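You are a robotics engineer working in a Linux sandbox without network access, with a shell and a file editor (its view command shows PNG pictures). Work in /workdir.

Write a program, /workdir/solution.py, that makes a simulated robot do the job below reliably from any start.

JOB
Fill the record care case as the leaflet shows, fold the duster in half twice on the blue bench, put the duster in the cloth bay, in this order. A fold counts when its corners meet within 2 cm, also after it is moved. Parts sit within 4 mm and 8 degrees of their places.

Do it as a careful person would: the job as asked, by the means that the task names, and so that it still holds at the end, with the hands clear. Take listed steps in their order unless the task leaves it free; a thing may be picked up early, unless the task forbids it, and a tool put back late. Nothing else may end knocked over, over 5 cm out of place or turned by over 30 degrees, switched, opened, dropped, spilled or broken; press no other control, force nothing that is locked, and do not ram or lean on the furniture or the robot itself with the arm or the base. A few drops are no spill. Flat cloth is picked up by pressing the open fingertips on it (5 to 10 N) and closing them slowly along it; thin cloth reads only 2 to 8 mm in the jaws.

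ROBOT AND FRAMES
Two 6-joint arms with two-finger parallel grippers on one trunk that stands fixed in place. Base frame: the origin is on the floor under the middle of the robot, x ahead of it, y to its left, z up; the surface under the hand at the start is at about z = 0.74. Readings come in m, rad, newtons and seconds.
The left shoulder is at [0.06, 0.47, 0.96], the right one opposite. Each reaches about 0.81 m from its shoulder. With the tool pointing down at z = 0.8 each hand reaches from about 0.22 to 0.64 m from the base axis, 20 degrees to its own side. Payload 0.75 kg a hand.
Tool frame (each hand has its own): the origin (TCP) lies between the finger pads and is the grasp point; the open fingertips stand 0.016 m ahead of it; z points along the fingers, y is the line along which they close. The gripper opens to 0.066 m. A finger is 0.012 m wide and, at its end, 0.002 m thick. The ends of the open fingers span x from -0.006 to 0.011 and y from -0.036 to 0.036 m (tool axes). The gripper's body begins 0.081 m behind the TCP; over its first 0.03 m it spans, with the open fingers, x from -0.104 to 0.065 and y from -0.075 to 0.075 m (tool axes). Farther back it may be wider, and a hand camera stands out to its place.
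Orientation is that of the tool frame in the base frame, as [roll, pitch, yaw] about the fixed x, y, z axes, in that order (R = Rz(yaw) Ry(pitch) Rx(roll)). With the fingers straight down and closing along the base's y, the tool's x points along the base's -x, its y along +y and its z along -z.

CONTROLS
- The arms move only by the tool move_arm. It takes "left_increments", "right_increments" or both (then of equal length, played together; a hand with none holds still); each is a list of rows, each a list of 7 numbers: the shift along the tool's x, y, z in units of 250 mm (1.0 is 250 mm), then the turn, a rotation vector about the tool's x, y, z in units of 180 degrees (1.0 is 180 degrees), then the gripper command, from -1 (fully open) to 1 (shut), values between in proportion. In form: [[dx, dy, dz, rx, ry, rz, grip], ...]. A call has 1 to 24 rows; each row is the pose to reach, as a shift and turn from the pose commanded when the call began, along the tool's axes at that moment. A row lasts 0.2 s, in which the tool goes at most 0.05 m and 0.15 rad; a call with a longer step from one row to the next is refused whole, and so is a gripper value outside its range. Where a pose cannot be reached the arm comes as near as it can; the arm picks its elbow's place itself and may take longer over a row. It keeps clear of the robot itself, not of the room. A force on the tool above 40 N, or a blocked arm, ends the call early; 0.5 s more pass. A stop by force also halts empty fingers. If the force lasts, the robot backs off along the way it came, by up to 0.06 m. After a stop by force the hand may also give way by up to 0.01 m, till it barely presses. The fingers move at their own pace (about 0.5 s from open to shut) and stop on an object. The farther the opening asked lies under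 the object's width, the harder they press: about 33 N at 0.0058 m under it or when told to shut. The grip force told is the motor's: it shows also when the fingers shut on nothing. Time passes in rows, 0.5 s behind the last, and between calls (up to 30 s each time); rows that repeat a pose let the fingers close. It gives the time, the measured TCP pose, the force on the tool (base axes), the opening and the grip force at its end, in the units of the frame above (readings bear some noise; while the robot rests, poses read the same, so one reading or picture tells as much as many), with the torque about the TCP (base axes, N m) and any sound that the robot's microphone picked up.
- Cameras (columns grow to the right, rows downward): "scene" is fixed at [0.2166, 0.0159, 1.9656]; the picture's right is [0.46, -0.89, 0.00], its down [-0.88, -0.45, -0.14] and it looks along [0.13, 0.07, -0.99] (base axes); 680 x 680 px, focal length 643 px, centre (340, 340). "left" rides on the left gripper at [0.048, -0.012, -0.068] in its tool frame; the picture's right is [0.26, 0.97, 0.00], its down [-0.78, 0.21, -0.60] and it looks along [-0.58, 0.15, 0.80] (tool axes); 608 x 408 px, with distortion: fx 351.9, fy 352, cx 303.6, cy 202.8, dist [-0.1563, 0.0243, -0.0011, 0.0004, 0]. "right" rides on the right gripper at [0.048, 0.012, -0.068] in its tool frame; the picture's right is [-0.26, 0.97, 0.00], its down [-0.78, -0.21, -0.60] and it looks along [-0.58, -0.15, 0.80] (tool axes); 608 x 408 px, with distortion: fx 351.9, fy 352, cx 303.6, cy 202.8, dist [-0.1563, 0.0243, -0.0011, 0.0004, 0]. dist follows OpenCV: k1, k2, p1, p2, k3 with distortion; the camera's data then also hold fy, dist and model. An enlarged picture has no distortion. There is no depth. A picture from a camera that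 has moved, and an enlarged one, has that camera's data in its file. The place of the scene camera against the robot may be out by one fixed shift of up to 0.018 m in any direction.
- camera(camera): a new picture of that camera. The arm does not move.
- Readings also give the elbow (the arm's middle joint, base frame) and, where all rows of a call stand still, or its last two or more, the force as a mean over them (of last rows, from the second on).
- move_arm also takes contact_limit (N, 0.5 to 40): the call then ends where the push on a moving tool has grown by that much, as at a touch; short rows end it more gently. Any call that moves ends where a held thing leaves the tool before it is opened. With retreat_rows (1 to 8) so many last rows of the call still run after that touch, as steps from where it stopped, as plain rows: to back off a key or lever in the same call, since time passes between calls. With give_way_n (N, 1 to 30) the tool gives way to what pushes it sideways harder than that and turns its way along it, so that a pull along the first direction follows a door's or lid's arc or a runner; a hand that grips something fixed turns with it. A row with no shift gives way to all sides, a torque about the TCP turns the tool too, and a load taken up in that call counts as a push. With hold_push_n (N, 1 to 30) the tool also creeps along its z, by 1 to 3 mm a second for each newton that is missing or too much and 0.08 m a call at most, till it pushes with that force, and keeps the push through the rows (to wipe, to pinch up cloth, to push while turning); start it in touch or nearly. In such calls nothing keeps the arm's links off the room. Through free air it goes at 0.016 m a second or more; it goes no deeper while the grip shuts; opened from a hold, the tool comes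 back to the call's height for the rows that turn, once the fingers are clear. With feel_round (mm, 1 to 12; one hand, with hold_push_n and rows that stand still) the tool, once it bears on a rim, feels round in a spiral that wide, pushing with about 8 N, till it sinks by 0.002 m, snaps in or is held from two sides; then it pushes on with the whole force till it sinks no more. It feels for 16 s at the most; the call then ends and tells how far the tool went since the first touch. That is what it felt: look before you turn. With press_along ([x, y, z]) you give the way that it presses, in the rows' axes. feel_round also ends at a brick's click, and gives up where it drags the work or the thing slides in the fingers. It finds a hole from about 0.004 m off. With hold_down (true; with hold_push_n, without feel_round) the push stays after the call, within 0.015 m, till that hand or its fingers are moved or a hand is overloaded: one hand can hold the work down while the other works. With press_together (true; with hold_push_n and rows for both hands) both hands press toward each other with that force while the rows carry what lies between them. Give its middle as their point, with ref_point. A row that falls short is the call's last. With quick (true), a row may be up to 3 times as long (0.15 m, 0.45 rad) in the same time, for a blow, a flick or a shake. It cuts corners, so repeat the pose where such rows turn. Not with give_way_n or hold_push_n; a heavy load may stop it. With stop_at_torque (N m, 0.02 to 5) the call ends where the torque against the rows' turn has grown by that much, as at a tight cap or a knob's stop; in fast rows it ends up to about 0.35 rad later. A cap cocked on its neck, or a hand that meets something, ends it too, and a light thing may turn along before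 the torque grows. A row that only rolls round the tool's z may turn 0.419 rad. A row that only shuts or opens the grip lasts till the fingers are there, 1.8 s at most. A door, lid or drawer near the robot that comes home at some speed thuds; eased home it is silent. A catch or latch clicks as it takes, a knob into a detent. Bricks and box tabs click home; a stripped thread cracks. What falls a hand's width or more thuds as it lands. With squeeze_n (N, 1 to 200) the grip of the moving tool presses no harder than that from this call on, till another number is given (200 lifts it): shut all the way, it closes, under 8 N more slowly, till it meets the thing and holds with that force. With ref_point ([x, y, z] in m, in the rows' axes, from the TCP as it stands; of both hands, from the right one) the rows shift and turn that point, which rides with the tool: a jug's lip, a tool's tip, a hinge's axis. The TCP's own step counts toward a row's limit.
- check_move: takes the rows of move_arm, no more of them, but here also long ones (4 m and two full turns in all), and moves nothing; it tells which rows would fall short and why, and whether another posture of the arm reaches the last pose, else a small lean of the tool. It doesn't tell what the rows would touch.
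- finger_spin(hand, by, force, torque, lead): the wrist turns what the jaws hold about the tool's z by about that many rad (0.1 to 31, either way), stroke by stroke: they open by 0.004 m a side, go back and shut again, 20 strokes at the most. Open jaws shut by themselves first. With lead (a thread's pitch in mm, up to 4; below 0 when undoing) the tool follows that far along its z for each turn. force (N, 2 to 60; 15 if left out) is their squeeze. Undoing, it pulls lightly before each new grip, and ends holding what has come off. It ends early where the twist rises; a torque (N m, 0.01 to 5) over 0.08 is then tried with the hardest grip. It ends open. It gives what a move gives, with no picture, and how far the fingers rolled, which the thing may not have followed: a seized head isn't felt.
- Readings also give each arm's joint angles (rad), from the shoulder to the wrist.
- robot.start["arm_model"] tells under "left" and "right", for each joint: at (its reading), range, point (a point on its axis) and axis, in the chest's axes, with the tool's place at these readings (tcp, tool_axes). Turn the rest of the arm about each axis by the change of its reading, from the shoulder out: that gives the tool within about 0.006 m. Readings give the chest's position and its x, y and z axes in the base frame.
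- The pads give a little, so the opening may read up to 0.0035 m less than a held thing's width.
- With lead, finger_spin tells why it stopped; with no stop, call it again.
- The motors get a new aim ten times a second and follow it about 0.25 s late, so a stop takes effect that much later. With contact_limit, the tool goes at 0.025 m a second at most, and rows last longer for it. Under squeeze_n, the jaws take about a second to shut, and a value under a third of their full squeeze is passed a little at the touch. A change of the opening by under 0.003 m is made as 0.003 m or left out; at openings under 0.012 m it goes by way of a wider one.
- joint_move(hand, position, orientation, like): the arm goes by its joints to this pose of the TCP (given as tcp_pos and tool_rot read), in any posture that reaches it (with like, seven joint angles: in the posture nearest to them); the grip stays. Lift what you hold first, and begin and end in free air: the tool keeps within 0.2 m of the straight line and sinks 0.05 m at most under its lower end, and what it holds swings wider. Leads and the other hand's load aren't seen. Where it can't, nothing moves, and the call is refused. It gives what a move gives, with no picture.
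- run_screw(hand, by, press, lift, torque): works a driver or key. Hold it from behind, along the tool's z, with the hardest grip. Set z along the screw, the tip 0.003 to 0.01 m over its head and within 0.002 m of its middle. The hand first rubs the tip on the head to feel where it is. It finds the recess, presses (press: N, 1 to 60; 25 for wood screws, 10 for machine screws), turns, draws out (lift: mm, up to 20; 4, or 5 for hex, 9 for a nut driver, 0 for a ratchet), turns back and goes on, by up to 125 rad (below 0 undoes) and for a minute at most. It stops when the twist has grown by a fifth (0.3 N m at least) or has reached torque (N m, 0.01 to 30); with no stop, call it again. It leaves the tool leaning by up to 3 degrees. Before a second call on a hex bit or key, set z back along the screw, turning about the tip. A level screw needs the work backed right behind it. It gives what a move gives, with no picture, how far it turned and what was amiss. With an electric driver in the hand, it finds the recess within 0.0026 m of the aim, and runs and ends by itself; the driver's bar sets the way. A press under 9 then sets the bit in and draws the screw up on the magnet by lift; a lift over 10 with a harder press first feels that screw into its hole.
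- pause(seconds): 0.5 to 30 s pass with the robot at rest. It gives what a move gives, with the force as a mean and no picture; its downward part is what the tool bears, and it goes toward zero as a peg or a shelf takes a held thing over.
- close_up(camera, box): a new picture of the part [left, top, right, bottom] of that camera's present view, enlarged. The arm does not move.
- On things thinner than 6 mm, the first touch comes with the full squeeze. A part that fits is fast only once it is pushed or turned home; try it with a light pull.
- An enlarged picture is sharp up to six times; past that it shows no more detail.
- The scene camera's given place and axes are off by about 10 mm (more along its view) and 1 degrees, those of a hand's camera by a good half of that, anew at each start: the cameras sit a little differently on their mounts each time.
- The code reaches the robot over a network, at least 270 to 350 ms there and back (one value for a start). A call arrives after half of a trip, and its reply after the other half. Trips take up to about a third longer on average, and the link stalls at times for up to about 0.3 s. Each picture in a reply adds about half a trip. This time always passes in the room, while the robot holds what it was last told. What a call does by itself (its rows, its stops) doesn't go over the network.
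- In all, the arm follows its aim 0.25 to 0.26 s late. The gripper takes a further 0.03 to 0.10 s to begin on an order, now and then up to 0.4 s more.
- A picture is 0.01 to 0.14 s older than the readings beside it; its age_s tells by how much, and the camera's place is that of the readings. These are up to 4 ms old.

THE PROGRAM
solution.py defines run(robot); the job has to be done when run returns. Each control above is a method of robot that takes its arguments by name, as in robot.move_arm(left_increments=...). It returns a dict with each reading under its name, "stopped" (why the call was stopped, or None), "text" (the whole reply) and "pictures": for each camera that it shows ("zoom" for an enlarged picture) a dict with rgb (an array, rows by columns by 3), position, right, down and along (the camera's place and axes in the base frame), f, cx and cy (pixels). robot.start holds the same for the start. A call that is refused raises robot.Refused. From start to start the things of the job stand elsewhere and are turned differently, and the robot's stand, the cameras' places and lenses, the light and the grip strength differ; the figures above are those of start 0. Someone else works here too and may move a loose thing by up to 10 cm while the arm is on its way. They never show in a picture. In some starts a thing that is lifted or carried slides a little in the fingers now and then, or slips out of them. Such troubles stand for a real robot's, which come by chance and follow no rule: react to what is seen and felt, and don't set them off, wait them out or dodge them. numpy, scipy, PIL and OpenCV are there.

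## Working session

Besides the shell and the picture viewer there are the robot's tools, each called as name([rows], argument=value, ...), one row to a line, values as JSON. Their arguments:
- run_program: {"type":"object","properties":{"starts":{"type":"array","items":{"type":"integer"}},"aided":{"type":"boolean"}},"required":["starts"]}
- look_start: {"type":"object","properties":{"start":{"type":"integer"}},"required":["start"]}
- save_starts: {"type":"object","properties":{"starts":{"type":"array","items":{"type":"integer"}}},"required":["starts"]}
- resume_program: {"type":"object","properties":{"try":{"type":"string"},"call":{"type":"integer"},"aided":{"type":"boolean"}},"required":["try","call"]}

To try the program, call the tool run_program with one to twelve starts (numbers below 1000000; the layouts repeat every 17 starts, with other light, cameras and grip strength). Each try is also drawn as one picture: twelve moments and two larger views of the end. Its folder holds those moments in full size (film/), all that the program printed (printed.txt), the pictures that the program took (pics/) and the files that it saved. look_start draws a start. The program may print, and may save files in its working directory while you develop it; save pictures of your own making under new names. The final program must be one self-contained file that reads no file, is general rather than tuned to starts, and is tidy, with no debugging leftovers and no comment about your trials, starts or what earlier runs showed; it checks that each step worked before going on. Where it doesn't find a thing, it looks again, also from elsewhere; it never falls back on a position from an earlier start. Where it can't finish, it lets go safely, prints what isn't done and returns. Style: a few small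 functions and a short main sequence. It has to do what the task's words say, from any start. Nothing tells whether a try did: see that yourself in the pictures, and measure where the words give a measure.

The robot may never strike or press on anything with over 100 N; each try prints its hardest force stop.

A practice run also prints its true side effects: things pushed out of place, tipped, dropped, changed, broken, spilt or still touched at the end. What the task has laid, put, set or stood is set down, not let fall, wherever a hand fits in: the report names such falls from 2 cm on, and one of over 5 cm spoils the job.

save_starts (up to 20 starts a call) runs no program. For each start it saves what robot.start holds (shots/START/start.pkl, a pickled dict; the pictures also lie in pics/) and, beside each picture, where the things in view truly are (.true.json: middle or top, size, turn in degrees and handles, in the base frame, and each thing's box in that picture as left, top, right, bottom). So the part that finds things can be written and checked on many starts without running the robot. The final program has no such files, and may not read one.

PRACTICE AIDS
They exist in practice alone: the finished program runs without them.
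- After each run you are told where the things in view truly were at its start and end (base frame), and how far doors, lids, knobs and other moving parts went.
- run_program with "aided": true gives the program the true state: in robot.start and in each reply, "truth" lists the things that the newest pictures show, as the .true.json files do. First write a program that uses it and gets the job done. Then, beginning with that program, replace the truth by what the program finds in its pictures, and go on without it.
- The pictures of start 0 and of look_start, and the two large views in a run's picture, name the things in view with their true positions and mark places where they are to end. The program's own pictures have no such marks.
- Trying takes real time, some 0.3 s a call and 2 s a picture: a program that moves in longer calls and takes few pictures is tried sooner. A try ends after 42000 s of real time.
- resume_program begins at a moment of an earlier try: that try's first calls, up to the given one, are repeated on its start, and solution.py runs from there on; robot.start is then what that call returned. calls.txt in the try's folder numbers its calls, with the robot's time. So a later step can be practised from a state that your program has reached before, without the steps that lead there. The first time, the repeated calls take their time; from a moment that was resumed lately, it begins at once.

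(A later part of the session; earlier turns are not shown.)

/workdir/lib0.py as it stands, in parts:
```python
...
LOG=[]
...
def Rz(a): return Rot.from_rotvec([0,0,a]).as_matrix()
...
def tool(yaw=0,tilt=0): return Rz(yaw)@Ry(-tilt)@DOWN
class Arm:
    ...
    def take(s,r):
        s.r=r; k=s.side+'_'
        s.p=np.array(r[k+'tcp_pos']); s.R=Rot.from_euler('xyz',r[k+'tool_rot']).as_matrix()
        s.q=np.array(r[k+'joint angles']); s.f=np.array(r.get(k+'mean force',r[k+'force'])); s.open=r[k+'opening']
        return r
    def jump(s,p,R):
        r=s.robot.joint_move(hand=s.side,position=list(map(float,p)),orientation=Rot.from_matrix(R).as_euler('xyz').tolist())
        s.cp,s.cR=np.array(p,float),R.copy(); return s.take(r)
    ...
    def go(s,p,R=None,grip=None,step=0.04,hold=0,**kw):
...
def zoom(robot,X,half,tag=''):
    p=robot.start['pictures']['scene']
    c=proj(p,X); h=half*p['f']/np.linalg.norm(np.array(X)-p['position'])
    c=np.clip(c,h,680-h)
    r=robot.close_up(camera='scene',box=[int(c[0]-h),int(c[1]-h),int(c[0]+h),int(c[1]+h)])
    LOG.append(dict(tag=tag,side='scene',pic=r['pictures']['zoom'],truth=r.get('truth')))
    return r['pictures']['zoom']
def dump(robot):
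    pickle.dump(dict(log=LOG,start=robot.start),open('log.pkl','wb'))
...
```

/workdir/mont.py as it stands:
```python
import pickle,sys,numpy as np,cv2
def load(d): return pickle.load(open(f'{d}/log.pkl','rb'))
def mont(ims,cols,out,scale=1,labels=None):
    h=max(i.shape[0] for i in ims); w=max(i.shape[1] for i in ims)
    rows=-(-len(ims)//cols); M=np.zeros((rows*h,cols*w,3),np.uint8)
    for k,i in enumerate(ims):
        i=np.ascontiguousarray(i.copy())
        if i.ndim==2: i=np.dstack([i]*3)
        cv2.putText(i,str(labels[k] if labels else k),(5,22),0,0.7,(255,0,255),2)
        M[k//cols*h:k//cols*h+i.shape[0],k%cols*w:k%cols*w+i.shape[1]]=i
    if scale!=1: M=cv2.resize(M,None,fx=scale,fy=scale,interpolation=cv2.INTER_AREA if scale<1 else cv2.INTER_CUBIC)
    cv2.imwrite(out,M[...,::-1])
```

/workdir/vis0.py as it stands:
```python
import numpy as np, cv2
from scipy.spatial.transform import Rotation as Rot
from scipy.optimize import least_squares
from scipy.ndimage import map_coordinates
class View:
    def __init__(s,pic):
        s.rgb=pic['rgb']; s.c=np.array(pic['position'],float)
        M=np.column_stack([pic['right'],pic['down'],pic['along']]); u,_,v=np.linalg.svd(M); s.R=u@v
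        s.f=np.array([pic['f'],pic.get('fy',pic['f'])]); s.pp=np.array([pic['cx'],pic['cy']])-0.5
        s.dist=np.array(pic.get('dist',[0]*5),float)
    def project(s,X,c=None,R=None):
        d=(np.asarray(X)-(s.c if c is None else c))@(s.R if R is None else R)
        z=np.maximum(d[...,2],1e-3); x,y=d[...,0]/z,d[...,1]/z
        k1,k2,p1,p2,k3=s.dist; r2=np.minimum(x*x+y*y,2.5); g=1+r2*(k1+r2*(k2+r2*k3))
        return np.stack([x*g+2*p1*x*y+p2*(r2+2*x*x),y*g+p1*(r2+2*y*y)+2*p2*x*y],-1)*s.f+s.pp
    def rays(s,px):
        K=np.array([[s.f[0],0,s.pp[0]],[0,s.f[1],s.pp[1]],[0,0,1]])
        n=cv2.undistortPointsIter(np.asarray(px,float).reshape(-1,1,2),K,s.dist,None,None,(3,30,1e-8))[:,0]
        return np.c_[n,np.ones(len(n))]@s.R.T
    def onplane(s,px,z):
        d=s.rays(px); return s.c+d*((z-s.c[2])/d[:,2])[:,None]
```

View /workdir/v/a.png

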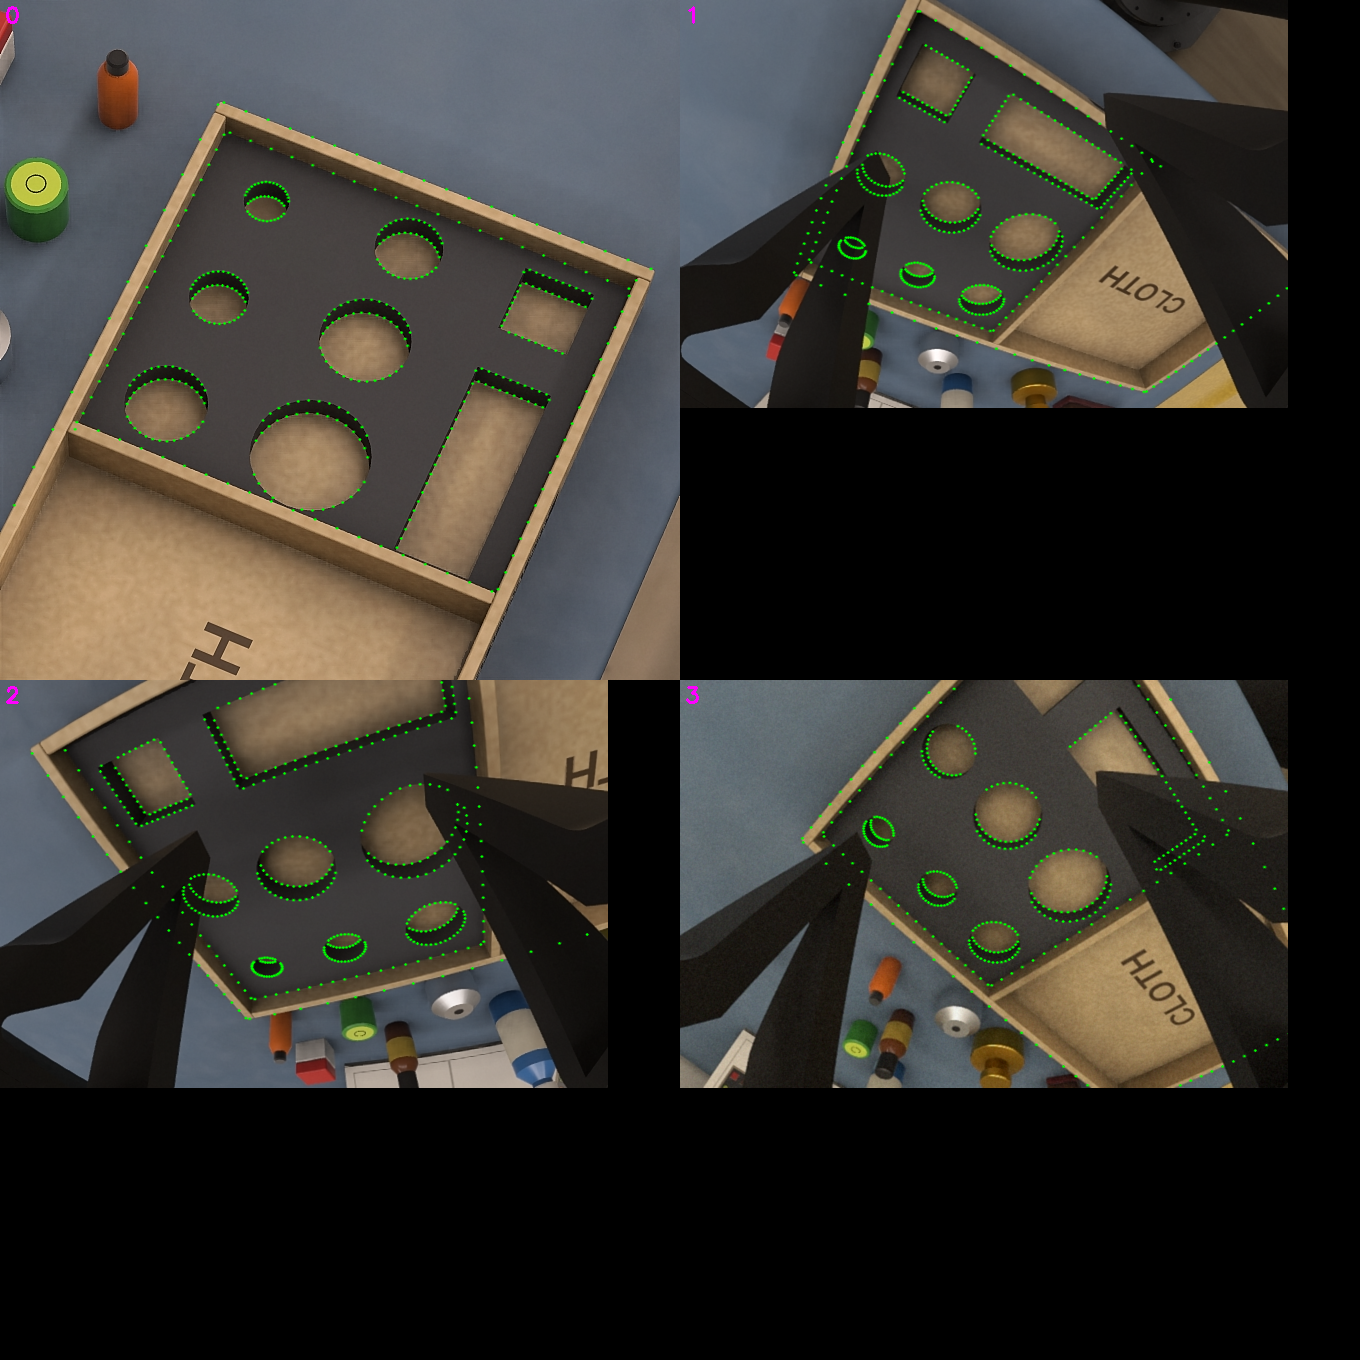

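```bash
cd /workdir
cat > kin0.py <<'EOF'
import numpy as np
from scipy.spatial.transform import Rotation as Rot
J=[0,1,3,4,5,6]
def rv(w): return Rot.from_rotvec(w).as_matrix()
class Kin:
    def __init__(s,start,side):
        m=start['arm_model'][side]; s.q0=np.array(m['at'])[J]; s.P=np.array(m['point'])[J]+start['chest position']; A=np.array(m['axis'])[J]; s.A=A/np.linalg.norm(A,axis=1)[:,None]
        s.t=np.array(m['tcp'])+start['chest position']; u,_,v=np.linalg.svd(np.array(m['tool_axes']).T); s.R=u@v
    def fk(s,q,full=False):
        R=np.eye(3); t=np.zeros(3); P=[];A=[]
        for p,a,d in zip(s.P,s.A,q-s.q0):
            P.append(R@p+t); A.append(R@a); r=rv(a*d); t=t+R@(p-r@p); R=R@r
        if full: return R@s.t+t,R@s.R,np.array(P),np.array(A)
        return R@s.t+t,R@s.R
    def grav(s,q):
        t,R,P,A=s.fk(q,True)
        masses=[(1,(P[1]+P[2])/2,0.8),(2,(P[2]+P[3])/2,0.32),(3,(P[3]+P[4])/2,0.41),(4,(P[4]+P[5])/2,0.12),(5,t+R@[-0.01,0,-0.11],0.7)]
        return np.array([sum(np.cross(c-P[j],[0,0,-9.81*m])@A[j] for k,c,m in masses if k>=j) for j in range(6)])
EOF
cat > t3.py <<'EOF'
from mont import *; from case0 import *; from kin0 import *
np.set_printoptions(precision=2,suppress=True,linewidth=170)
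H,F=pickle.load(open('fit2.pkl','rb'))
for st in (0,3,7):
    D=load(f'runs/005_start{st}'); L=D['log']; K=Kin(D['start'],'right'); o=np.array([0.4,-0.355 if st==7 else -0.155,0])
    rows=[]
    for (s,i),(c,R) in F.items():
        if s!=st or i<2: continue
        l=L[i]; v=View(l['pic']); q=l['q'][J]; t,Rt=K.fk(q)
        rows.append((q,K.grav(q),Rt.T@(v.c-t),Rt.T@v.R,c+o,R,l,t,Rt))
    print('fk err',np.abs([r[7]-r[6]['p'] for r in rows]).max(0)*1000)
    def res(x,mode):
        out=[]
        for q,g,mc,mR,c,R,l,_,_ in rows:
            dq=x[:6]+(x[12:18]*g if mode>0 else 0)+(x[18:24]*np.tanh(g/0.05) if mode>1 else 0)
            t,Rt=K.fk(q+dq); cc=t+Rt@(mc+x[6:9]); RR=Rt@rv(x[9:12])@mR
            out.append(np.r_[(cc-c)*1000,Rot.from_matrix(RR@R.T).as_rotvec()*200])
        return np.r_[np.ravel(out),x[:6]/0.03*0.3,x[6:9]/0.004*0.3,x[9:12]/0.007*0.3,x[12:]/0.03*0.3]
    for mode in (0,1,2):
        s=least_squares(res,np.zeros(24),args=(mode,),x_scale=0.01); r=s.fun[:-24].reshape(-1,6)
        print(st,mode,'rms',r.std(0),'off',np.degrees(s.x[:6]),'cam',s.x[6:9]*1000,np.degrees(s.x[9:12]),'\n      comp',np.degrees(s.x[12:18]),'back',np.degrees(s.x[18:]))
    if st==3:
        for rr,row in zip(r,rows): print(rr,row[1])
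EOF
time python3 t3.py
```

```text
fk err [0.75 0.56 0.58]
0 0 rms [0.36 0.79 0.68 0.4  0.35 0.34] off [ 1.81 -0.27  0.2  -3.37 -1.54  6.25] cam [-2.84  1.82 -3.3 ] [-0.3  -0.04  0.26] 
      comp [0. 0. 0. 0. 0. 0.] back [0. 0. 0. 0. 0. 0.]
0 1 rms [0.4  0.77 0.5  0.41 0.26 0.1 ] off [ 1.83 -0.71  0.26 -3.43 -1.44  6.3 ] cam [-3.04  1.85 -2.82] [-0.36 -0.08  0.27] 
      comp [ 0.    0.07 -0.02  0.87  0.27  0.04] back [0. 0. 0. 0. 0. 0.]
0 2 rms [0.4  0.77 0.5  0.41 0.26 0.09] off [ 1.83 -0.36  0.13 -3.43 -1.43  6.3 ] cam [-3.04  1.85 -2.8 ] [-0.36 -0.08  0.27] 
      comp [-0.    0.08 -0.02  0.94  0.3   0.02] back [-0.   -0.36  0.13 -0.01 -0.01  0.35]
fk err [0.75 0.45 0.56]
3 0 rms [0.32 0.31 0.36 0.24 0.19 0.09] off [-0.84 -0.23 -0.14  2.09  0.54  0.1 ] cam [-0.85 -3.8  -7.73] [-0.3   0.45  0.05] 
      comp [0. 0. 0. 0. 0. 0.] back [0. 0. 0. 0. 0. 0.]
3 1 rms [0.32 0.32 0.35 0.23 0.2  0.11] off [-0.84 -0.28 -0.1   2.08  0.56  0.1 ] cam [-0.87 -3.8  -7.66] [-0.3   0.45  0.05] 
      comp [-0.    0.01 -0.01  0.09  0.03  0.08] back [0. 0. 0. 0. 0. 0.]
3 2 rms [0.31 0.32 0.35 0.23 0.2  0.11] off [-0.84 -0.14 -0.05  2.08  0.56  0.11] cam [-0.86 -3.79 -7.65] [-0.3   0.45  0.05] 
      comp [ 0.    0.01 -0.02  0.3   0.05  0.03] back [ 0.   -0.14 -0.05 -0.04 -0.    0.51]
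[ 0.39  0.23  0.42  0.01  0.23 -0.12] [ 0.    4.65  2.98 -0.01  0.03  0.  ]
[ 0.06 -0.04 -0.1   0.03 -0.09 -0.05] [ 0.    4.82  2.8   0.2   0.02 -0.  ]
[ 0.23 -0.25  0.05 -0.07 -0.07  0.  ] [ 0.    4.3   2.79 -0.    0.18 -0.  ]
[-0.46  0.16  0.01 -0.3  -0.05  0.06] [ 0.    2.42  3.28 -0.01  0.31 -0.  ]
[ 0.04 -0.35  0.27  0.45  0.09 -0.23] [ 0.    6.34  3.28 -0.03 -0.1  -0.  ]
[ 0.01  0.15  0.34 -0.05  0.11  0.01] [ 0.    3.92  3.06 -0.07  0.12  0.  ]
[-0.42  0.74 -0.04 -0.35 -0.42  0.17] [ 0.    2.18  2.93 -0.21  0.05  0.  ]
[ 0.21  0.03 -0.42 -0.35 -0.18 -0.03] [ 0.    2.87  2.69 -0.03  0.33 -0.  ]
[ 0.75  0.08  0.61 -0.16  0.44 -0.2 ] [ 0.    5.86  3.14  0.02 -0.05  0.  ]
[-0.07  0.64 -0.88  0.1  -0.22 -0.03] [ 0.    6.37  3.5   0.25 -0.04 -0.  ]
[ 0.2   0.33 -0.07  0.05  0.12 -0.17] [ 0.    4.73  3.3   0.   -0.02 -0.  ]
[-0.31 -0.15 -0.17  0.37 -0.25 -0.1 ] [ 0.    4.66  3.23  0.03  0.03 -0.  ]
[-0.07 -0.36  0.37  0.37 -0.26 -0.08] [ 0.    5.55  2.81  0.06  0.07 -0.  ]
[-0.32  0.47 -0.13 -0.06 -0.04 -0.14] [ 0.    3.85  3.43  0.01  0.11 -0.  ]
[-0.29 -0.34 -0.55 -0.17 -0.24 -0.04] [ 0.    4.24  2.39  0.26 -0.2  -0.  ]
[ 0.28 -0.14  0.15 -0.27  0.   -0.1 ] [ 0.    3.81  2.52 -0.05  0.24  0.  ]
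[-0.32  0.06 -0.3  -0.01 -0.18  0.03] [ 0.    3.55  3.42  0.1   0.16 -0.  ]
[-0.35  0.44 -0.09 -0.21 -0.26  0.18] [ 0.    2.56  3.31 -0.25  0.04  0.  ]
[ 0.26 -0.22  0.42 -0.13  0.07 -0.15] [ 0.    4.73  2.61 -0.01  0.16 -0.  ]
[ 0.16  0.01 -0.09 -0.28 -0.2  -0.05] [ 0.    3.72  2.7   0.09  0.2  -0.  ]
fk err [0.48 0.41 0.4 ]
7 0 rms [0.84 0.79 1.3  0.28 0.17 0.15] off [-0.47 -0.39  0.64  1.11 -1.8   2.2 ] cam [ 1.86 -1.65 -5.32] [-0.12 -0.56  0.25] 
      comp [0. 0. 0. 0. 0. 0.] back [0. 0. 0. 0. 0. 0.]
7 1 rms [0.78 0.74 0.88 0.53 0.47 0.11] off [-0.44 -0.86  0.54  1.11 -1.78  2.24] cam [ 1.78 -1.8  -5.38] [-0.09 -0.62  0.25] 
      comp [ 0.    0.14  0.04  0.55  0.08 -0.46] back [0. 0. 0. 0. 0. 0.]
7 2 rms [0.77 0.75 0.87 0.5  0.49 0.13] off [-0.44 -0.88  0.29  1.12 -1.77  2.24] cam [ 1.8  -1.81 -5.32] [-0.09 -0.62  0.25] 
      comp [-0.    0.15  0.03  0.79  0.26 -0.05] back [ 0.   -0.02  0.29 -0.05 -0.02 -0.91]
real	0m4.319s
user	0m4.230s
sys	0m0.112s
```

```bash
cd /workdir; cat > t3.py <<'EOF'
from mont import *; from case0 import *; from kin0 import *
np.set_printoptions(precision=2,suppress=True,linewidth=170)
H,F=pickle.load(open('fit2.pkl','rb'))
for st in (0,3,7):
    D=load(f'runs/005_start{st}'); L=D['log']; K=Kin(D['start'],'right'); o=np.array([0.4,-0.355 if st==7 else -0.155,0])
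    rows=[]
    for (s,i),(c,R) in F.items():
        if s!=st or i<2: continue
        l=L[i]; v=View(l['pic']); q=l['q'][J]; t,Rt,P,A=K.fk(q,True)
        rows.append((q,K.grav(q),v,c+o,R,t,Rt,P,A))
    def res(x,mode):
        out=[]
        for q,g,v,c,R,t,Rt,P,A in rows:
            dq=x[:6]+(x[12:18]*g if 'c' in mode else 0)
            t2,R2,P,A=K.fk(q+dq,True); cc=t2+R2@(Rt.T@(v.c-t)+x[6:9]); RR=R2@rv(x[9:12])@Rt.T@v.R
            if 'l' in mode: cc=cc+x[18]*(P[2]-P[1])+x[19]*(P[4]-P[2])
            if 't' in mode: cc=cc+x[20:23]
            if 'r' in mode: cc=P[1]+rv(x[23:26])@(cc-P[1]); RR=rv(x[23:26])@RR
            out.append(np.r_[(cc-c)*1000,Rot.from_matrix(RR@R.T).as_rotvec()*200])
        return np.r_[np.ravel(out),x[:6]/0.03*0.1,x[6:9]/0.004*0.1,x[9:12]/0.007*0.1,x[12:]/0.01*0.1]
    for mode in ('','t','l','lt','tr','ltr','ltrc'):
        s=least_squares(res,np.zeros(26),args=(mode,),x_scale=0.01); r=s.fun[:-26].reshape(-1,6)
        print(st,mode,'rms',np.sqrt((r**2).mean(0)),'off',np.degrees(s.x[:6]),'cam',s.x[6:9]*1000,np.degrees(s.x[9:12]),'\n      comp',np.degrees(s.x[12:18]),'len',s.x[18:20]*300,'t',s.x[20:23]*1000,'r',np.degrees(s.x[23:]))
EOF
time python3 t3.py
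```

```text
0  rms [0.41 0.79 0.68 0.41 0.36 0.35] off [ 1.81 -0.27  0.2  -3.37 -1.54  6.7 ] cam [-2.74  1.47 -3.31] [-0.3  -0.04 -0.19] 
      comp [0. 0. 0. 0. 0. 0.] len [0. 0.] t [0. 0. 0.] r [0. 0. 0.]
0 t rms [0.2  0.2  0.22 0.27 0.13 0.13] off [ 1.11  0.09 -0.52 -3.48 -1.3   5.6 ] cam [-3.98 -0.09 -1.79] [-0.45  0.07  0.28] 
      comp [ 0.  0. -0.  0.  0. -0.] len [ 0. -0.] t [-7.01  2.32  0.18] r [0. 0. 0.]
0 l rms [0.52 0.63 0.54 0.37 0.33 0.32] off [ 1.76  0.05 -0.19 -3.39 -1.51  6.75] cam [-2.73  1.76 -4.01] [-0.31 -0.01 -0.28] 
      comp [ 0. -0. -0.  0.  0. -0.] len [-1.71 -2.03] t [0. 0. 0.] r [0. 0. 0.]
0 lt rms [0.2  0.22 0.18 0.27 0.13 0.14] off [ 1.11  0.07 -0.48 -3.48 -1.31  5.61] cam [-4.1  -0.16 -1.25] [-0.45  0.06  0.27] 
      comp [ 0. -0. -0.  0.  0.  0.] len [0.33 0.6 ] t [-7.5   2.07  0.72] r [0. 0. 0.]
0 tr rms [0.07 0.13 0.08 0.08 0.07 0.05] off [ 1.05 -0.5  -0.53 -3.55 -1.17  5.63] cam [-3.8  -0.08 -1.77] [-0.42 -0.22  0.35] 
      comp [ 0. -0. -0. -0. -0.  0.] len [-0.  0.] t [-6.56  2.45  0.6 ] r [-0.34  0.65  0.12]
0 ltr rms [0.07 0.13 0.08 0.08 0.07 0.05] off [ 1.05 -0.51 -0.51 -3.55 -1.17  5.63] cam [-3.84 -0.11 -1.58] [-0.43 -0.22  0.35] 
      comp [-0.  0. -0. -0.  0.  0.] len [0.15 0.19] t [-6.72  2.36  0.75] r [-0.34  0.65  0.12]
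0 ltrc rms [0.06 0.13 0.07 0.08 0.05 0.06] off [ 1.06 -0.54 -0.45 -3.56 -1.14  5.64] cam [-3.77 -0.09 -1.79] [-0.42 -0.21  0.35] 
      comp [ 0.    0.   -0.03 -0.09 -0.03  0.02] len [ 0.12 -0.11] t [-6.53  2.42  0.26] r [-0.35  0.68  0.12]
3  rms [0.32 0.32 0.36 0.24 0.2  0.11] off [-0.84 -0.23 -0.14  2.09  0.54 -0.03] cam [-0.87 -3.7  -7.73] [-0.3   0.45  0.18] 
      comp [0. 0. 0. 0. 0. 0.] len [0. 0.] t [0. 0. 0.] r [0. 0. 0.]
3 t rms [0.22 0.22 0.33 0.14 0.12 0.08] off [-0.56 -0.16 -0.24  2.14  0.55  0.43] cam [-1.16 -2.72 -7.65] [-0.22  0.45 -0.05] 
      comp [ 0.  0. -0.  0. -0. -0.] len [0. 0.] t [ 0.86 -2.68 -0.01] r [0. 0. 0.]
3 l rms [0.25 0.31 0.37 0.25 0.21 0.12] off [-0.87 -0.16 -0.26  2.08  0.58  0.01] cam [-0.95 -3.57 -8.38] [-0.3   0.47  0.12] 
      comp [ 0.  0. -0. -0. -0.  0.] len [-1.02 -0.44] t [0. 0. 0.] r [0. 0. 0.]
3 lt rms [0.18 0.26 0.29 0.15 0.12 0.08] off [-0.57 -0.18 -0.2   2.14  0.55  0.52] cam [-1.28 -2.79 -7.41] [-0.23  0.45 -0.14] 
      comp [ 0.  0.  0. -0.  0.  0.] len [-0.21  0.69] t [ 0.41 -2.87  0.83] r [0. 0. 0.]
3 tr rms [0.12 0.14 0.16 0.09 0.08 0.07] off [-0.49 -0.31 -0.27  2.01  0.59  0.36] cam [-1.09 -2.71 -7.26] [-0.11  0.3   0.1 ] 
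      comp [-0.  0.  0.  0.  0.  0.] len [ 0. -0.] t [ 0.74 -2.59  0.74] r [ 0.01  0.36 -0.05]
3 ltr rms [0.11 0.15 0.14 0.09 0.08 0.07] off [-0.5  -0.31 -0.25  2.01  0.58  0.41] cam [-1.17 -2.75 -7.1 ] [-0.11  0.31  0.04] 
      comp [ 0. -0. -0.  0.  0.  0.] len [-0.08  0.41] t [ 0.45 -2.71  1.21] r [ 0.02  0.34 -0.06]
3 ltrc rms [0.11 0.13 0.14 0.08 0.07 0.06] off [-0.48 -0.35 -0.25  2.02  0.64  0.38] cam [-1.09 -2.68 -7.52] [-0.1   0.31  0.08] 
      comp [-0.   -0.01 -0.03 -0.32 -0.13  0.04] len [-0.04 -0.2 ] t [ 0.67 -2.72  0.27] r [-0.05  0.45 -0.05]
7  rms [0.98 0.81 1.3  0.28 0.22 0.15] off [-0.47 -0.39  0.64  1.11 -1.81  1.33] cam [ 1.68 -0.9  -5.33] [-0.11 -0.56  1.12] 
      comp [0. 0. 0. 0. 0. 0.] len [0. 0.] t [0. 0. 0.] r [0. 0. 0.]
7 t rms [0.15 0.14 0.14 0.17 0.12 0.07] off [-0.35  0.1  -0.09  1.11 -1.64  2.43] cam [-0.43 -2.25 -1.9 ] [-0.11 -0.49  0.14] 
      comp [-0.  0. -0.  0. -0.  0.] len [0. 0.] t [-6.21 -0.97  1.75] r [0. 0. 0.]
7 l rms [0.65 0.56 0.66 0.21 0.16 0.09] off [-0.42  0.35 -0.2   1.1  -1.73  1.74] cam [ 1.44 -1.64 -7.15] [-0.12 -0.53  0.77] 
      comp [0. 0. 0. 0. 0. 0.] len [-5.75 -5.88] t [0. 0. 0.] r [0. 0. 0.]
7 lt rms [0.15 0.14 0.14 0.17 0.12 0.07] off [-0.34  0.1  -0.08  1.11 -1.64  2.44] cam [-0.44 -2.25 -1.75] [-0.11 -0.49  0.14] 
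      comp [-0. -0. -0. -0. -0. -0.] len [0.19 0.09] t [-6.3  -0.99  1.78] r [0. 0. 0.]
7 tr rms [0.13 0.12 0.14 0.11 0.07 0.06] off [-0.36  0.25 -0.11  1.09 -1.66  2.33] cam [-0.56 -2.37 -1.8 ] [-0.11 -0.38  0.2 ] 
      comp [-0.  0. -0. -0.  0. -0.] len [-0.  0.] t [-6.52 -0.66  1.65] r [ 0.06 -0.2  -0.04]
7 ltr rms [0.13 0.12 0.13 0.11 0.07 0.06] off [-0.36  0.24 -0.09  1.09 -1.66  2.34] cam [-0.61 -2.39 -1.57] [-0.11 -0.38  0.19] 
      comp [-0. -0. -0. -0.  0. -0.] len [0.2  0.28] t [-6.71 -0.65  1.85] r [ 0.06 -0.2  -0.04]
7 ltrc rms [0.12 0.12 0.11 0.12 0.07 0.05] off [-0.35  0.31 -0.07  1.1  -1.62  2.36] cam [-0.54 -2.35 -1.9 ] [-0.11 -0.38  0.18] 
      comp [-0.   -0.02 -0.04 -0.1  -0.09 -0.02] len [ 0.08 -0.4 ] t [-6.53 -0.73  1.1 ] r [ 0.06 -0.15 -0.04]
real	0m10.544s
user	0m10.390s
sys	0m0.113s
```

```bash
cd /workdir
cat > e2.py <<'EOF'
def run(robot):
    L,R=Arm(robot,'left'),Arm(robot,'right')
    L.jump([0.25,0.72,1.02],tool(0.6))
    P=np.array([0.45,-0.05,1.05])
    sc=robot.start['pictures']['scene']
    for roll in (0,np.pi/2):
        Rt=tool(0.9,np.pi/2)@Rz(roll)
        R.jump(P,Rt)
        for g in (-1,0.2):
            R.go(P,Rt,grip=g,hold=4); zoom(robot,P-0.07*Rt[:,2],0.13,'sil'); LOG[-1].update(p=R.p,R=R.R,open=R.open)
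    # friction
    R.jump([0.42,-0.27,0.95],tool(0.5)); R.go([0.42,-0.27,0.85],hold=3)
    T=[]
    def rec(tag): T.append((tag,R.cp.copy(),R.cR.copy(),R.p.copy(),R.R.copy(),R.q.copy(),R.f.copy(),R.r['clock']))
    rec('start')
    for ax in range(3):
        for sg,n in ((1,10),(-1,14),(1,8)):
            for i in range(n):
                R.go(R.cp+np.eye(3)[ax]*sg*0.0015); rec(ax)
        R.take(robot.pause(seconds=1)); rec('pause'); R.take(robot.pause(seconds=3)); rec('pause')
    LOG.append(T)
    dump(robot)
EOF
cat lib0.py e2.py > solution.py
```

```text
(no output)
```

run_program(starts=[8])

```text
start 8: the program ran to its end; ended at 144 s after 115 calls; force stops 0; side effects: none; picture: runs/006_start8/film.png
truly, at the start (base frame, m): wash bottle middle [0.616, -0.142, 0.788], turned -70.0 degrees; stylus fluid bottle middle [0.6, -0.244, 0.771], turned -57.0 degrees; stylus brush middle [0.507, -0.371, 0.761], turned -93.0 degrees; record weight middle [0.55, -0.088, 0.762], turned -85.0 degrees; single adapter middle [0.551, -0.167, 0.754], turned -82.0 degrees; bubble level middle [0.548, -0.248, 0.753], turned -85.0 degrees; record brush middle [0.567, 0.009, 0.755], turned -91.0 degrees; spare stylus pod middle [0.62, -0.322, 0.756], turned -108.0 degrees; duster middle [0.47, 0.271, 0.742], its own corners [[0.301, 0.39, 0.741], [0.341, 0.115, 0.741], [0.637, 0.146, 0.741], [0.594, 0.438, 0.741]], 98% lying open; blue bench top [0.625, 0.1, 0.74], turned -90.0 degrees; cloth bay top [0.4, -0.071, 0.746], turned -90.0 degrees; record care case middle [0.4, -0.155, 0.755], turned -90.0 degrees
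truly, at the end (base frame, m): wash bottle middle [0.616, -0.142, 0.788], turned -70.0 degrees; stylus fluid bottle middle [0.6, -0.244, 0.771], turned -57.0 degrees; stylus brush middle [0.507, -0.371, 0.761], turned -93.0 degrees; record weight middle [0.55, -0.088, 0.762], turned -85.0 degrees; single adapter middle [0.551, -0.167, 0.754], turned -82.0 degrees; bubble level middle [0.548, -0.248, 0.753], turned -85.0 degrees; record brush middle [0.567, 0.009, 0.755], turned -91.0 degrees; spare stylus pod middle [0.62, -0.322, 0.756], turned -108.0 degrees; duster middle [0.47, 0.271, 0.742], its own corners [[0.301, 0.39, 0.741], [0.341, 0.115, 0.741], [0.637, 0.146, 0.741], [0.594, 0.438, 0.741]], 98% lying open; blue bench top [0.625, 0.1, 0.74], turned -90.0 degrees; cloth bay top [0.4, -0.071, 0.746], turned -90.0 degrees; record care case middle [0.4, -0.155, 0.755], turned -90.0 degrees; leaflet middle [0.765, -0.087, 0.873], turned -93.0 degrees
```

```bash
cd /workdir; cat > kin1.py <<'EOF'
import numpy as np
from scipy.spatial.transform import Rotation as Rot
def rv(w): return Rot.from_rotvec(w).as_matrix()
def ry(a): c,s=np.cos(a),np.sin(a); return np.array([[c,0,s],[0,1,0],[-s,0,c]])
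def rz(a): c,s=np.cos(a),np.sin(a); return np.array([[c,-s,0],[s,c,0],[0,0,1]])
SH={'right':np.array([0.06,-0.47,0.96]),'left':np.array([0.06,0.47,0.96])}
def fk(q,sh):
    R=rz(q[0])@ry(q[1]); p=sh+R@[0.06,0,0.3]; R=R@ry(q[2]); p=p+0.3*R[:,2]; R=R@rz(q[3])@ry(q[4])@rz(q[5]); return p+0.1997*R[:,2],R
def ik(p,R,sh):
    w=p-0.1997*R[:,2]-sh; a=np.hypot(0.06,0.3); b=0.3; d=np.linalg.norm(w); e=np.arccos((d*d-a*a-b*b)/(2*a*b)); off=np.arctan2(0.06,0.3)
    q0=np.arctan2(w[1],w[0]); q1=np.arctan2(np.hypot(*w[:2]),w[2])-np.arctan2(b*np.sin(e),a+b*np.cos(e))-off; q2=e+off
    M=(rz(q0)@ry(q1+q2)).T@R
    return np.array([q0,q1,q2,np.arctan2(M[1,2],M[0,2]),np.arccos(M[2,2]),np.arctan2(M[2,1],-M[2,0])])
EOF
python3 -c "
from mont import *; from kin1 import *; from vis0 import *
np.set_printoptions(precision=1,suppress=True,linewidth=170)
D=load('runs/006_start8'); L=D['log']
T=L[-1]
for s in ('left','right'):
    r=D['start']; print(ik(np.array(r[s+'_tcp_pos']),Rot.from_euler('xyz',r[s+'_tool_rot']).as_matrix(),SH[s])*1000,np.array(r[s+'_joint angles'])*1000)
q0=None
for tag,cp,cR,p,R,q,f,t in T:
    qc=ik(cp,cR,SH['right']); qm=ik(p,R,SH['right'])
    if q0 is None: q0=qm
    if tag in (0,1,'start','pause'): print(tag,(cp-T[0][1])*1000,(p-T[0][1])*1000,(qm-q0)*1000,(qc-qm)*1000)
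ims=[]
for l in L[:4]:
    v=View(l['pic']); ax=1 if abs(l['R'][2,0])>0.7 else 0
    u,z=np.meshgrid(np.arange(-0.12,0.12,0.0004),np.arange(0.04,-0.2,-0.0004))
    X=l['p']+u[...,None]*l['R'][:,ax]+z[...,None]*l['R'][:,2]; px=v.project(X).astype(np.float32)
    im=cv2.remap((255*(v.rgb/255)**0.6).astype(np.uint8),px[...,0],px[...,1],cv2.INTER_LINEAR); im[::50,::4]=(0,255,0); im[::4,::50]=(0,255,0); ims.append(im)
mont(ims,2,'v/a.png')
"
```

```text
[-1049.6   243.3  1258.6    -0.8  1652.4 -1048. ] [1051.  246.    0. 1255.    0. 1655. 1047.]
[-770.8   38.4 1584.2   -0.5 1554.9 -771. ] [-771.   40.    0. 1581.    0. 1555. -771.]
start [0. 0. 0.] [-0.7  0.7 -0.5] [0. 0. 0. 0. 0. 0.] [-1.5 -2.9  2.8 -2.  -4.9 -0.8]
0 [1.5 0.  0. ] [-1.6  0.5 -2.3] [0.6 4.2 0.3 0.1 1.5 0.6] [-3.9 -3.5 -3.5 -2.  -4.  -3.2]
0 [3. 0. 0.] [-1.4  0.1 -3.1] [-0.5  6.2  0.3  0.1  0.6  1.5] [-4.5 -1.9 -9.3 -2.1 -0.7 -5.8]
0 [4.5 0.  0. ] [-1.1 -0.8 -5.3] [-2.8 12.  -0.5  0.1 -0.5  1.1] [ -4.   -4.2 -14.5  -2.1   2.7  -7.2]
0 [6. 0. 0.] [ 1.9 -0.6 -5.1] [ -5.8  17.8 -11.2   0.1   2.4  -1.9] [-2.7 -6.4 -9.8 -2.   2.3 -5.9]
0 [7.5 0.  0. ] [ 2.8 -0.4 -4.9] [ -6.5  18.7 -13.6   0.    1.8  -2.5] [ -3.8  -3.8 -13.4  -2.    5.2  -7.1]
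0 [9. 0. 0.] [ 3.8 -0.9 -5.3] [ -8.7  22.3 -17.9   0.    4.6  -4.7] [ -3.3  -3.7 -15.1  -2.    4.8  -6.6]
0 [10.5  0.   0. ] [ 5.3 -0.6 -5. ] [ -9.7  24.6 -23.   -0.    5.4  -5.7] [ -3.9  -2.4 -16.   -2.    6.5  -7.2]
0 [12.  0.  0.] [ 6.2 -0.5 -6.1] [-10.6  30.  -27.6  -0.    6.7  -6.5] [ -4.8  -4.2 -17.4  -2.    7.6  -8.1]
0 [13.5  0.   0. ] [ 8.1 -0.7 -5.5] [-13.1  33.1 -35.4  -0.1  11.3  -9.1] [ -3.9  -3.7 -15.8  -1.9   5.5  -7.2]
0 [15.  0.  0.] [ 9.6 -1.2 -5.7] [-15.9  35.3 -38.4  -0.1  10.1 -11.8] [ -2.8  -2.3 -18.9  -1.9   9.2  -6.2]
0 [13.5  0.   0. ] [10.  -1.2 -5.7] [-16.3  36.3 -40.   -0.1  10.7 -12.2] [ -0.7  -6.9 -11.2  -1.9   6.1  -4.1]
0 [12.  0.  0.] [10.  -1.2 -5.7] [-16.3  36.3 -40.   -0.1  10.7 -12.2] [  1.  -10.5  -5.1  -1.9   3.6  -2.4]
0 [10.5  0.   0. ] [ 9.8 -1.3 -5.9] [-16.3  37.1 -40.6  -0.1  12.5 -12.2] [  2.7 -15.    1.6  -1.8  -0.6  -0.7]
0 [9. 0. 0.] [ 8.9 -0.8 -6.3] [-14.2  36.4 -37.7  -0.1  10.4 -10.2] [  2.3 -17.8   4.7  -1.9  -0.9  -1.1]
0 [7.5 0.  0. ] [ 6.2 -0.8 -8.2] [-11.2  37.3 -31.5  -0.   10.2  -7.2] [  1.  -22.3   4.5  -2.   -3.2  -2.4]
0 [6. 0. 0.] [ 4.5 -1.1 -9.2] [ -9.9  36.4 -25.8   0.    8.5  -5.9] [  1.4 -25.    4.9  -2.   -3.9  -1.9]
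0 [4.5 0.  0. ] [  2.9  -1.6 -10.6] [ -9.1  36.8 -20.7   0.1   7.   -5.2] [  2.4 -29.    5.7  -2.   -4.8  -0.9]
0 [3. 0. 0.] [  0.9  -2.4 -12. ] [ -8.5  35.9 -13.4   0.1   4.5  -4.6] [  3.5 -31.7   4.3  -2.1  -4.7   0.2]
0 [1.5 0.  0. ] [ -0.4  -2.3 -12.5] [-5.8 34.5 -8.9 -2.3  2.5 -2.6] [  2.5 -33.8   5.8   0.3  -5.   -0. ]
0 [0. 0. 0.] [ -2.2  -2.4 -13.7] [-4.4 34.6 -4.1 -1.   1.5 -1.9] [  2.9 -37.5   6.9  -1.   -6.4   1.1]
0 [-1.5  0.   0. ] [ -4.6  -2.9 -15.4] [-2.7 34.4  3.4 -0.8 -0.8 -0.3] [  3.  -40.9   5.3  -1.1  -6.4   1.2]
0 [-3.  0.  0.] [ -6.2  -3.1 -14.8] [-0.8 28.3 11.4 -2.  -4.7  2.3] [  2.8 -38.2   3.1  -0.   -4.9   0.4]
0 [-4.5  0.   0. ] [ -7.2  -2.5 -14.9] [ 1.7 26.9 14.1 -1.9 -6.   4.7] [  2.2 -40.4   6.2  -0.1  -5.8  -0.2]
0 [-6.  0.  0.] [ -8.5  -2.5 -15. ] [ 3.2 24.2 19.3 -1.8 -8.4  6.2] [  2.4 -41.2   6.9  -0.2  -5.7   0.1]
0 [-4.5  0.   0. ] [ -9.   -2.5 -15. ] [ 3.8 23.  21.2 -1.7 -9.2  6.8] [  0.  -36.5  -0.9  -0.2  -2.6  -2.2]
0 [-3.  0.  0.] [ -9.   -2.6 -14.8] [  3.6  21.4  23.1  -1.8 -11.5   6.6] [ -1.6 -31.4  -8.6  -0.2   1.9  -3.9]
0 [-1.5  0.   0. ] [ -8.6  -2.7 -14.6] [  2.9  21.8  21.6  -1.8 -10.3   5.9] [ -2.7 -28.2 -12.9  -0.1   3.1  -5. ]
0 [0. 0. 0.] [ -7.5  -2.9 -13.7] [  0.7  20.7  19.6  -0.8 -10.3   3.1] [ -2.2 -23.6 -16.9  -1.2   5.4  -4. ]
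0 [1.5 0.  0. ] [ -5.8  -2.6 -12.7] [-0.1 20.9 15.  -2.3 -9.9  3.2] [ -3.2 -20.2 -18.2   0.3   7.4  -5.8]
0 [3. 0. 0.] [ -4.   -2.  -11.3] [-1.4 21.5  8.1 -1.2 -6.6  1.3] [ -3.7 -17.3 -17.2  -0.8   6.5  -5.6]
0 [4.5 0.  0. ] [-2.2 -2.  -9.4] [-3.  21.   1.2 -2.4 -1.2  0.4] [ -3.8 -13.2 -16.2   0.5   3.4  -6.4]
0 [6. 0. 0.] [-0.1 -2.4 -7.9] [-6.8 20.9 -4.9 -1.4  2.  -4. ] [ -1.7  -9.5 -16.1  -0.6   2.6  -3.8]
pause [6. 0. 0.] [ 0.8 -1.9 -7.4] [-6.8 21.6 -8.2 -1.2  2.6 -4.2] [ -1.7 -10.3 -12.8  -0.8   2.1  -3.6]
pause [6. 0. 0.] [ 1.7 -1.5 -6.9] [ -6.5  22.3 -11.3  -2.5   3.1  -1.1] [ -2.  -10.9  -9.7   0.6   1.6  -6.8]
1 [6.  1.5 0. ] [ 1.9 -1.4 -6.8] [ -6.5  22.1 -11.5  -2.5   2.4  -1.1] [  1.1  -8.8 -12.8   0.6   3.5  -3.6]
1 [6. 3. 0.] [ 2.8 -1.  -6.2] [ -7.2  22.6 -14.7  -1.2   3.1  -4.6] [  5.   -7.2 -12.9  -0.8   4.1   3. ]
1 [6.  4.5 0. ] [ 2.4  0.3 -6.1] [ -4.   23.1 -16.   -1.1   3.9  -1.4] [  5.   -5.8 -14.9  -0.8   4.7   3. ]
1 [6. 6. 0.] [ 1.7  2.5 -5.5] [  1.4  22.1 -16.8  -1.1   3.7   4. ] [  2.6  -2.8 -17.4  -0.9   6.3   0.7]
1 [6.  7.5 0. ] [ 1.5  4.3 -4.5] [  5.4  22.2 -21.   -1.    7.8   7.9] [  1.8  -0.9 -16.6  -1.    3.5  -0.1]
1 [6. 9. 0.] [ 2.2  5.6 -4.3] [  7.3  24.1 -25.   -1.    7.9   9.8] [  3.   -0.8 -16.   -1.    4.8   1.1]
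1 [ 6.  10.5  0. ] [ 2.   6.6 -4.1] [  9.6  24.6 -26.7  -1.    9.1  12.1] [  3.7   0.8 -17.8  -1.    5.    1.9]
1 [ 6. 12.  0.] [ 1.6  7.6 -5. ] [ 12.7  27.8 -28.4  -2.3   9.6  15.9] [  3.7  -0.3 -19.5   0.3   5.8   1.1]
1 [ 6.  13.5  0. ] [ 2.4  8.7 -4.8] [ 13.5  29.7 -32.4  -0.9   9.7  16. ] [  6.   -0.2 -19.   -1.1   7.2   4.2]
1 [ 6. 15.  0.] [ 2.6 11.1 -4.6] [ 18.2  33.  -38.9  -0.8  12.9  20.6] [  4.4  -1.4 -16.   -1.1   5.4   2.6]
1 [ 6.  13.5  0. ] [ 2.8 11.3 -4.5] [ 18.3  33.6 -40.3  -0.8  13.7  20.8] [  1.1  -4.1 -11.1  -1.1   3.2  -0.7]
1 [ 6. 12.  0.] [ 2.8 11.3 -4.5] [ 18.3  33.6 -40.3  -0.8  13.7  20.8] [-1.9 -6.2 -7.6 -1.1  1.8 -3.7]
1 [ 6.  10.5  0. ] [ 3.3 10.4 -4.5] [ 15.9  33.5 -40.2  -0.9  13.6  18.4] [-2.6 -8.2 -4.3 -1.1  0.5 -4.4]
1 [6. 9. 0.] [ 3.7  9.5 -4.7] [ 13.6  33.6 -39.5  -0.9  12.9  16.1] [ -3.3 -10.3  -1.5  -1.1  -0.2  -5.2]
1 [6.  7.5 0. ] [ 4.2  8.2 -4.8] [ 10.4  34.3 -40.3  -1.1  15.   13. ] [ -3.2 -13.    2.7  -0.8  -3.6  -5.2]
1 [6. 6. 0.] [ 4.1  6.4 -5.6] [  6.8  34.2 -36.9  -1.1  13.7   9.4] [ -2.7 -14.9   2.6  -0.8  -3.7  -4.7]
1 [6.  4.5 0. ] [ 4.   5.6 -6.2] [  5.2  35.1 -35.9  -1.1  13.8   7.9] [ -4.3 -17.8   5.1  -0.8  -5.2  -6.2]
1 [6. 3. 0.] [ 3.5  3.9 -7. ] [  2.7  34.8 -32.1  -2.3  13.4   6. ] [ -4.9 -19.5   4.6   0.4  -6.1  -7.5]
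1 [6.  1.5 0. ] [ 4.1  2.6 -7.3] [ -0.7  34.5 -30.5  -2.4  11.    2.7] [ -4.7 -21.2   6.2   0.5  -5.   -7.4]
1 [6. 0. 0.] [ 2.9  0.1 -8.9] [ -5.1  33.6 -22.3  -1.1   7.7  -2.4] [ -3.4 -22.2   1.4  -0.9  -3.1  -5.4]
1 [ 6.  -1.5  0. ] [ 3.6 -1.4 -9. ] [ -9.   33.5 -21.7  -1.2   7.3  -6.3] [ -2.7 -24.1   4.   -0.8  -4.   -4.6]
1 [ 6. -3.  0.] [  2.9  -3.3 -10.1] [-11.6  33.7 -17.5  -2.7   6.8  -8.1] [ -3.2 -26.2   3.    0.7  -4.8  -6. ]
1 [ 6.  -4.5  0. ] [  2.   -4.8 -11.4] [-13.8  33.2 -11.3  -2.8   3.1 -10.2] [ -4.3 -27.6   0.    0.8  -2.4  -7.1]
1 [ 6. -6.  0.] [  2.1  -5.2 -11.5] [-14.7  33.1 -10.7  -2.8   2.7 -11.1] [ -6.5 -29.5   2.7   0.8  -3.2  -9.4]
1 [ 6.  -4.5  0. ] [  2.1  -5.4 -11.5] [-15.1  32.8 -10.3  -2.8   2.5 -11.6] [ -2.9 -27.3  -1.    0.9  -1.8  -5.8]
1 [ 6. -3.  0.] [  2.   -5.5 -11.5] [-15.2  32.5  -9.7  -2.8   2.2 -11.6] [  0.4 -25.   -4.8   0.9  -0.2  -2.5]
1 [ 6.  -1.5  0. ] [  1.8  -5.  -11.4] [-13.9  32.5 -10.1  -2.8   2.6 -10.4] [  2.3 -23.   -7.6   0.8   0.7  -0.6]
1 [6. 0. 0.] [  1.3  -4.  -11.3] [-11.3  32.4 -10.3  -2.7   3.   -7.8] [  2.8 -21.  -10.7   0.7   1.7  -0. ]
1 [6.  1.5 0. ] [  0.8  -2.5 -11.1] [-7.5 31.6 -9.9 -2.6  1.3 -4.1] [  2.2 -18.3 -14.3   0.6   4.6  -0.6]
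1 [6. 3. 0.] [  0.7  -1.3 -10.7] [ -4.9  32.2 -12.5  -2.5   3.3  -1.5] [  2.7 -16.9 -15.    0.5   3.9  -0. ]
1 [6.  4.5 0. ] [  0.5  -0.4 -10.5] [ -2.8  31.4 -12.1  -2.4   1.7   0.6] [  3.7 -14.1 -18.8   0.5   6.9   1. ]
1 [6. 6. 0.] [ 0.8  1.2 -9.8] [  0.2  32.3 -16.5  -2.3   4.2   3.5] [  3.8 -13.  -17.7   0.4   5.8   1.2]
pause [6. 6. 0.] [ 0.8  2.1 -9.4] [  2.1  31.7 -17.   -2.3   3.4   5.4] [  1.9 -12.4 -17.2   0.3   6.6  -0.7]
pause [6. 6. 0.] [ 1.5  2.7 -8.6] [  2.5  31.5 -20.1  -2.1   4.6   5.7] [  1.6 -12.2 -14.2   0.1   5.4  -0.9]
pause [6. 6. 6.] [ 1.1  3.4 -7. ] [  3.9  33.4 -29.6  -0.8  21.2   5.3] [  0.2 -24.8 -10.7  -1.2   5.5  -0.6]
pause [6. 6. 6.] [ 2.   3.9 -6. ] [  3.9  33.3 -33.4  -0.8  23.2   5.3] [  0.2 -24.6  -6.9  -1.2   3.5  -0.6]
```

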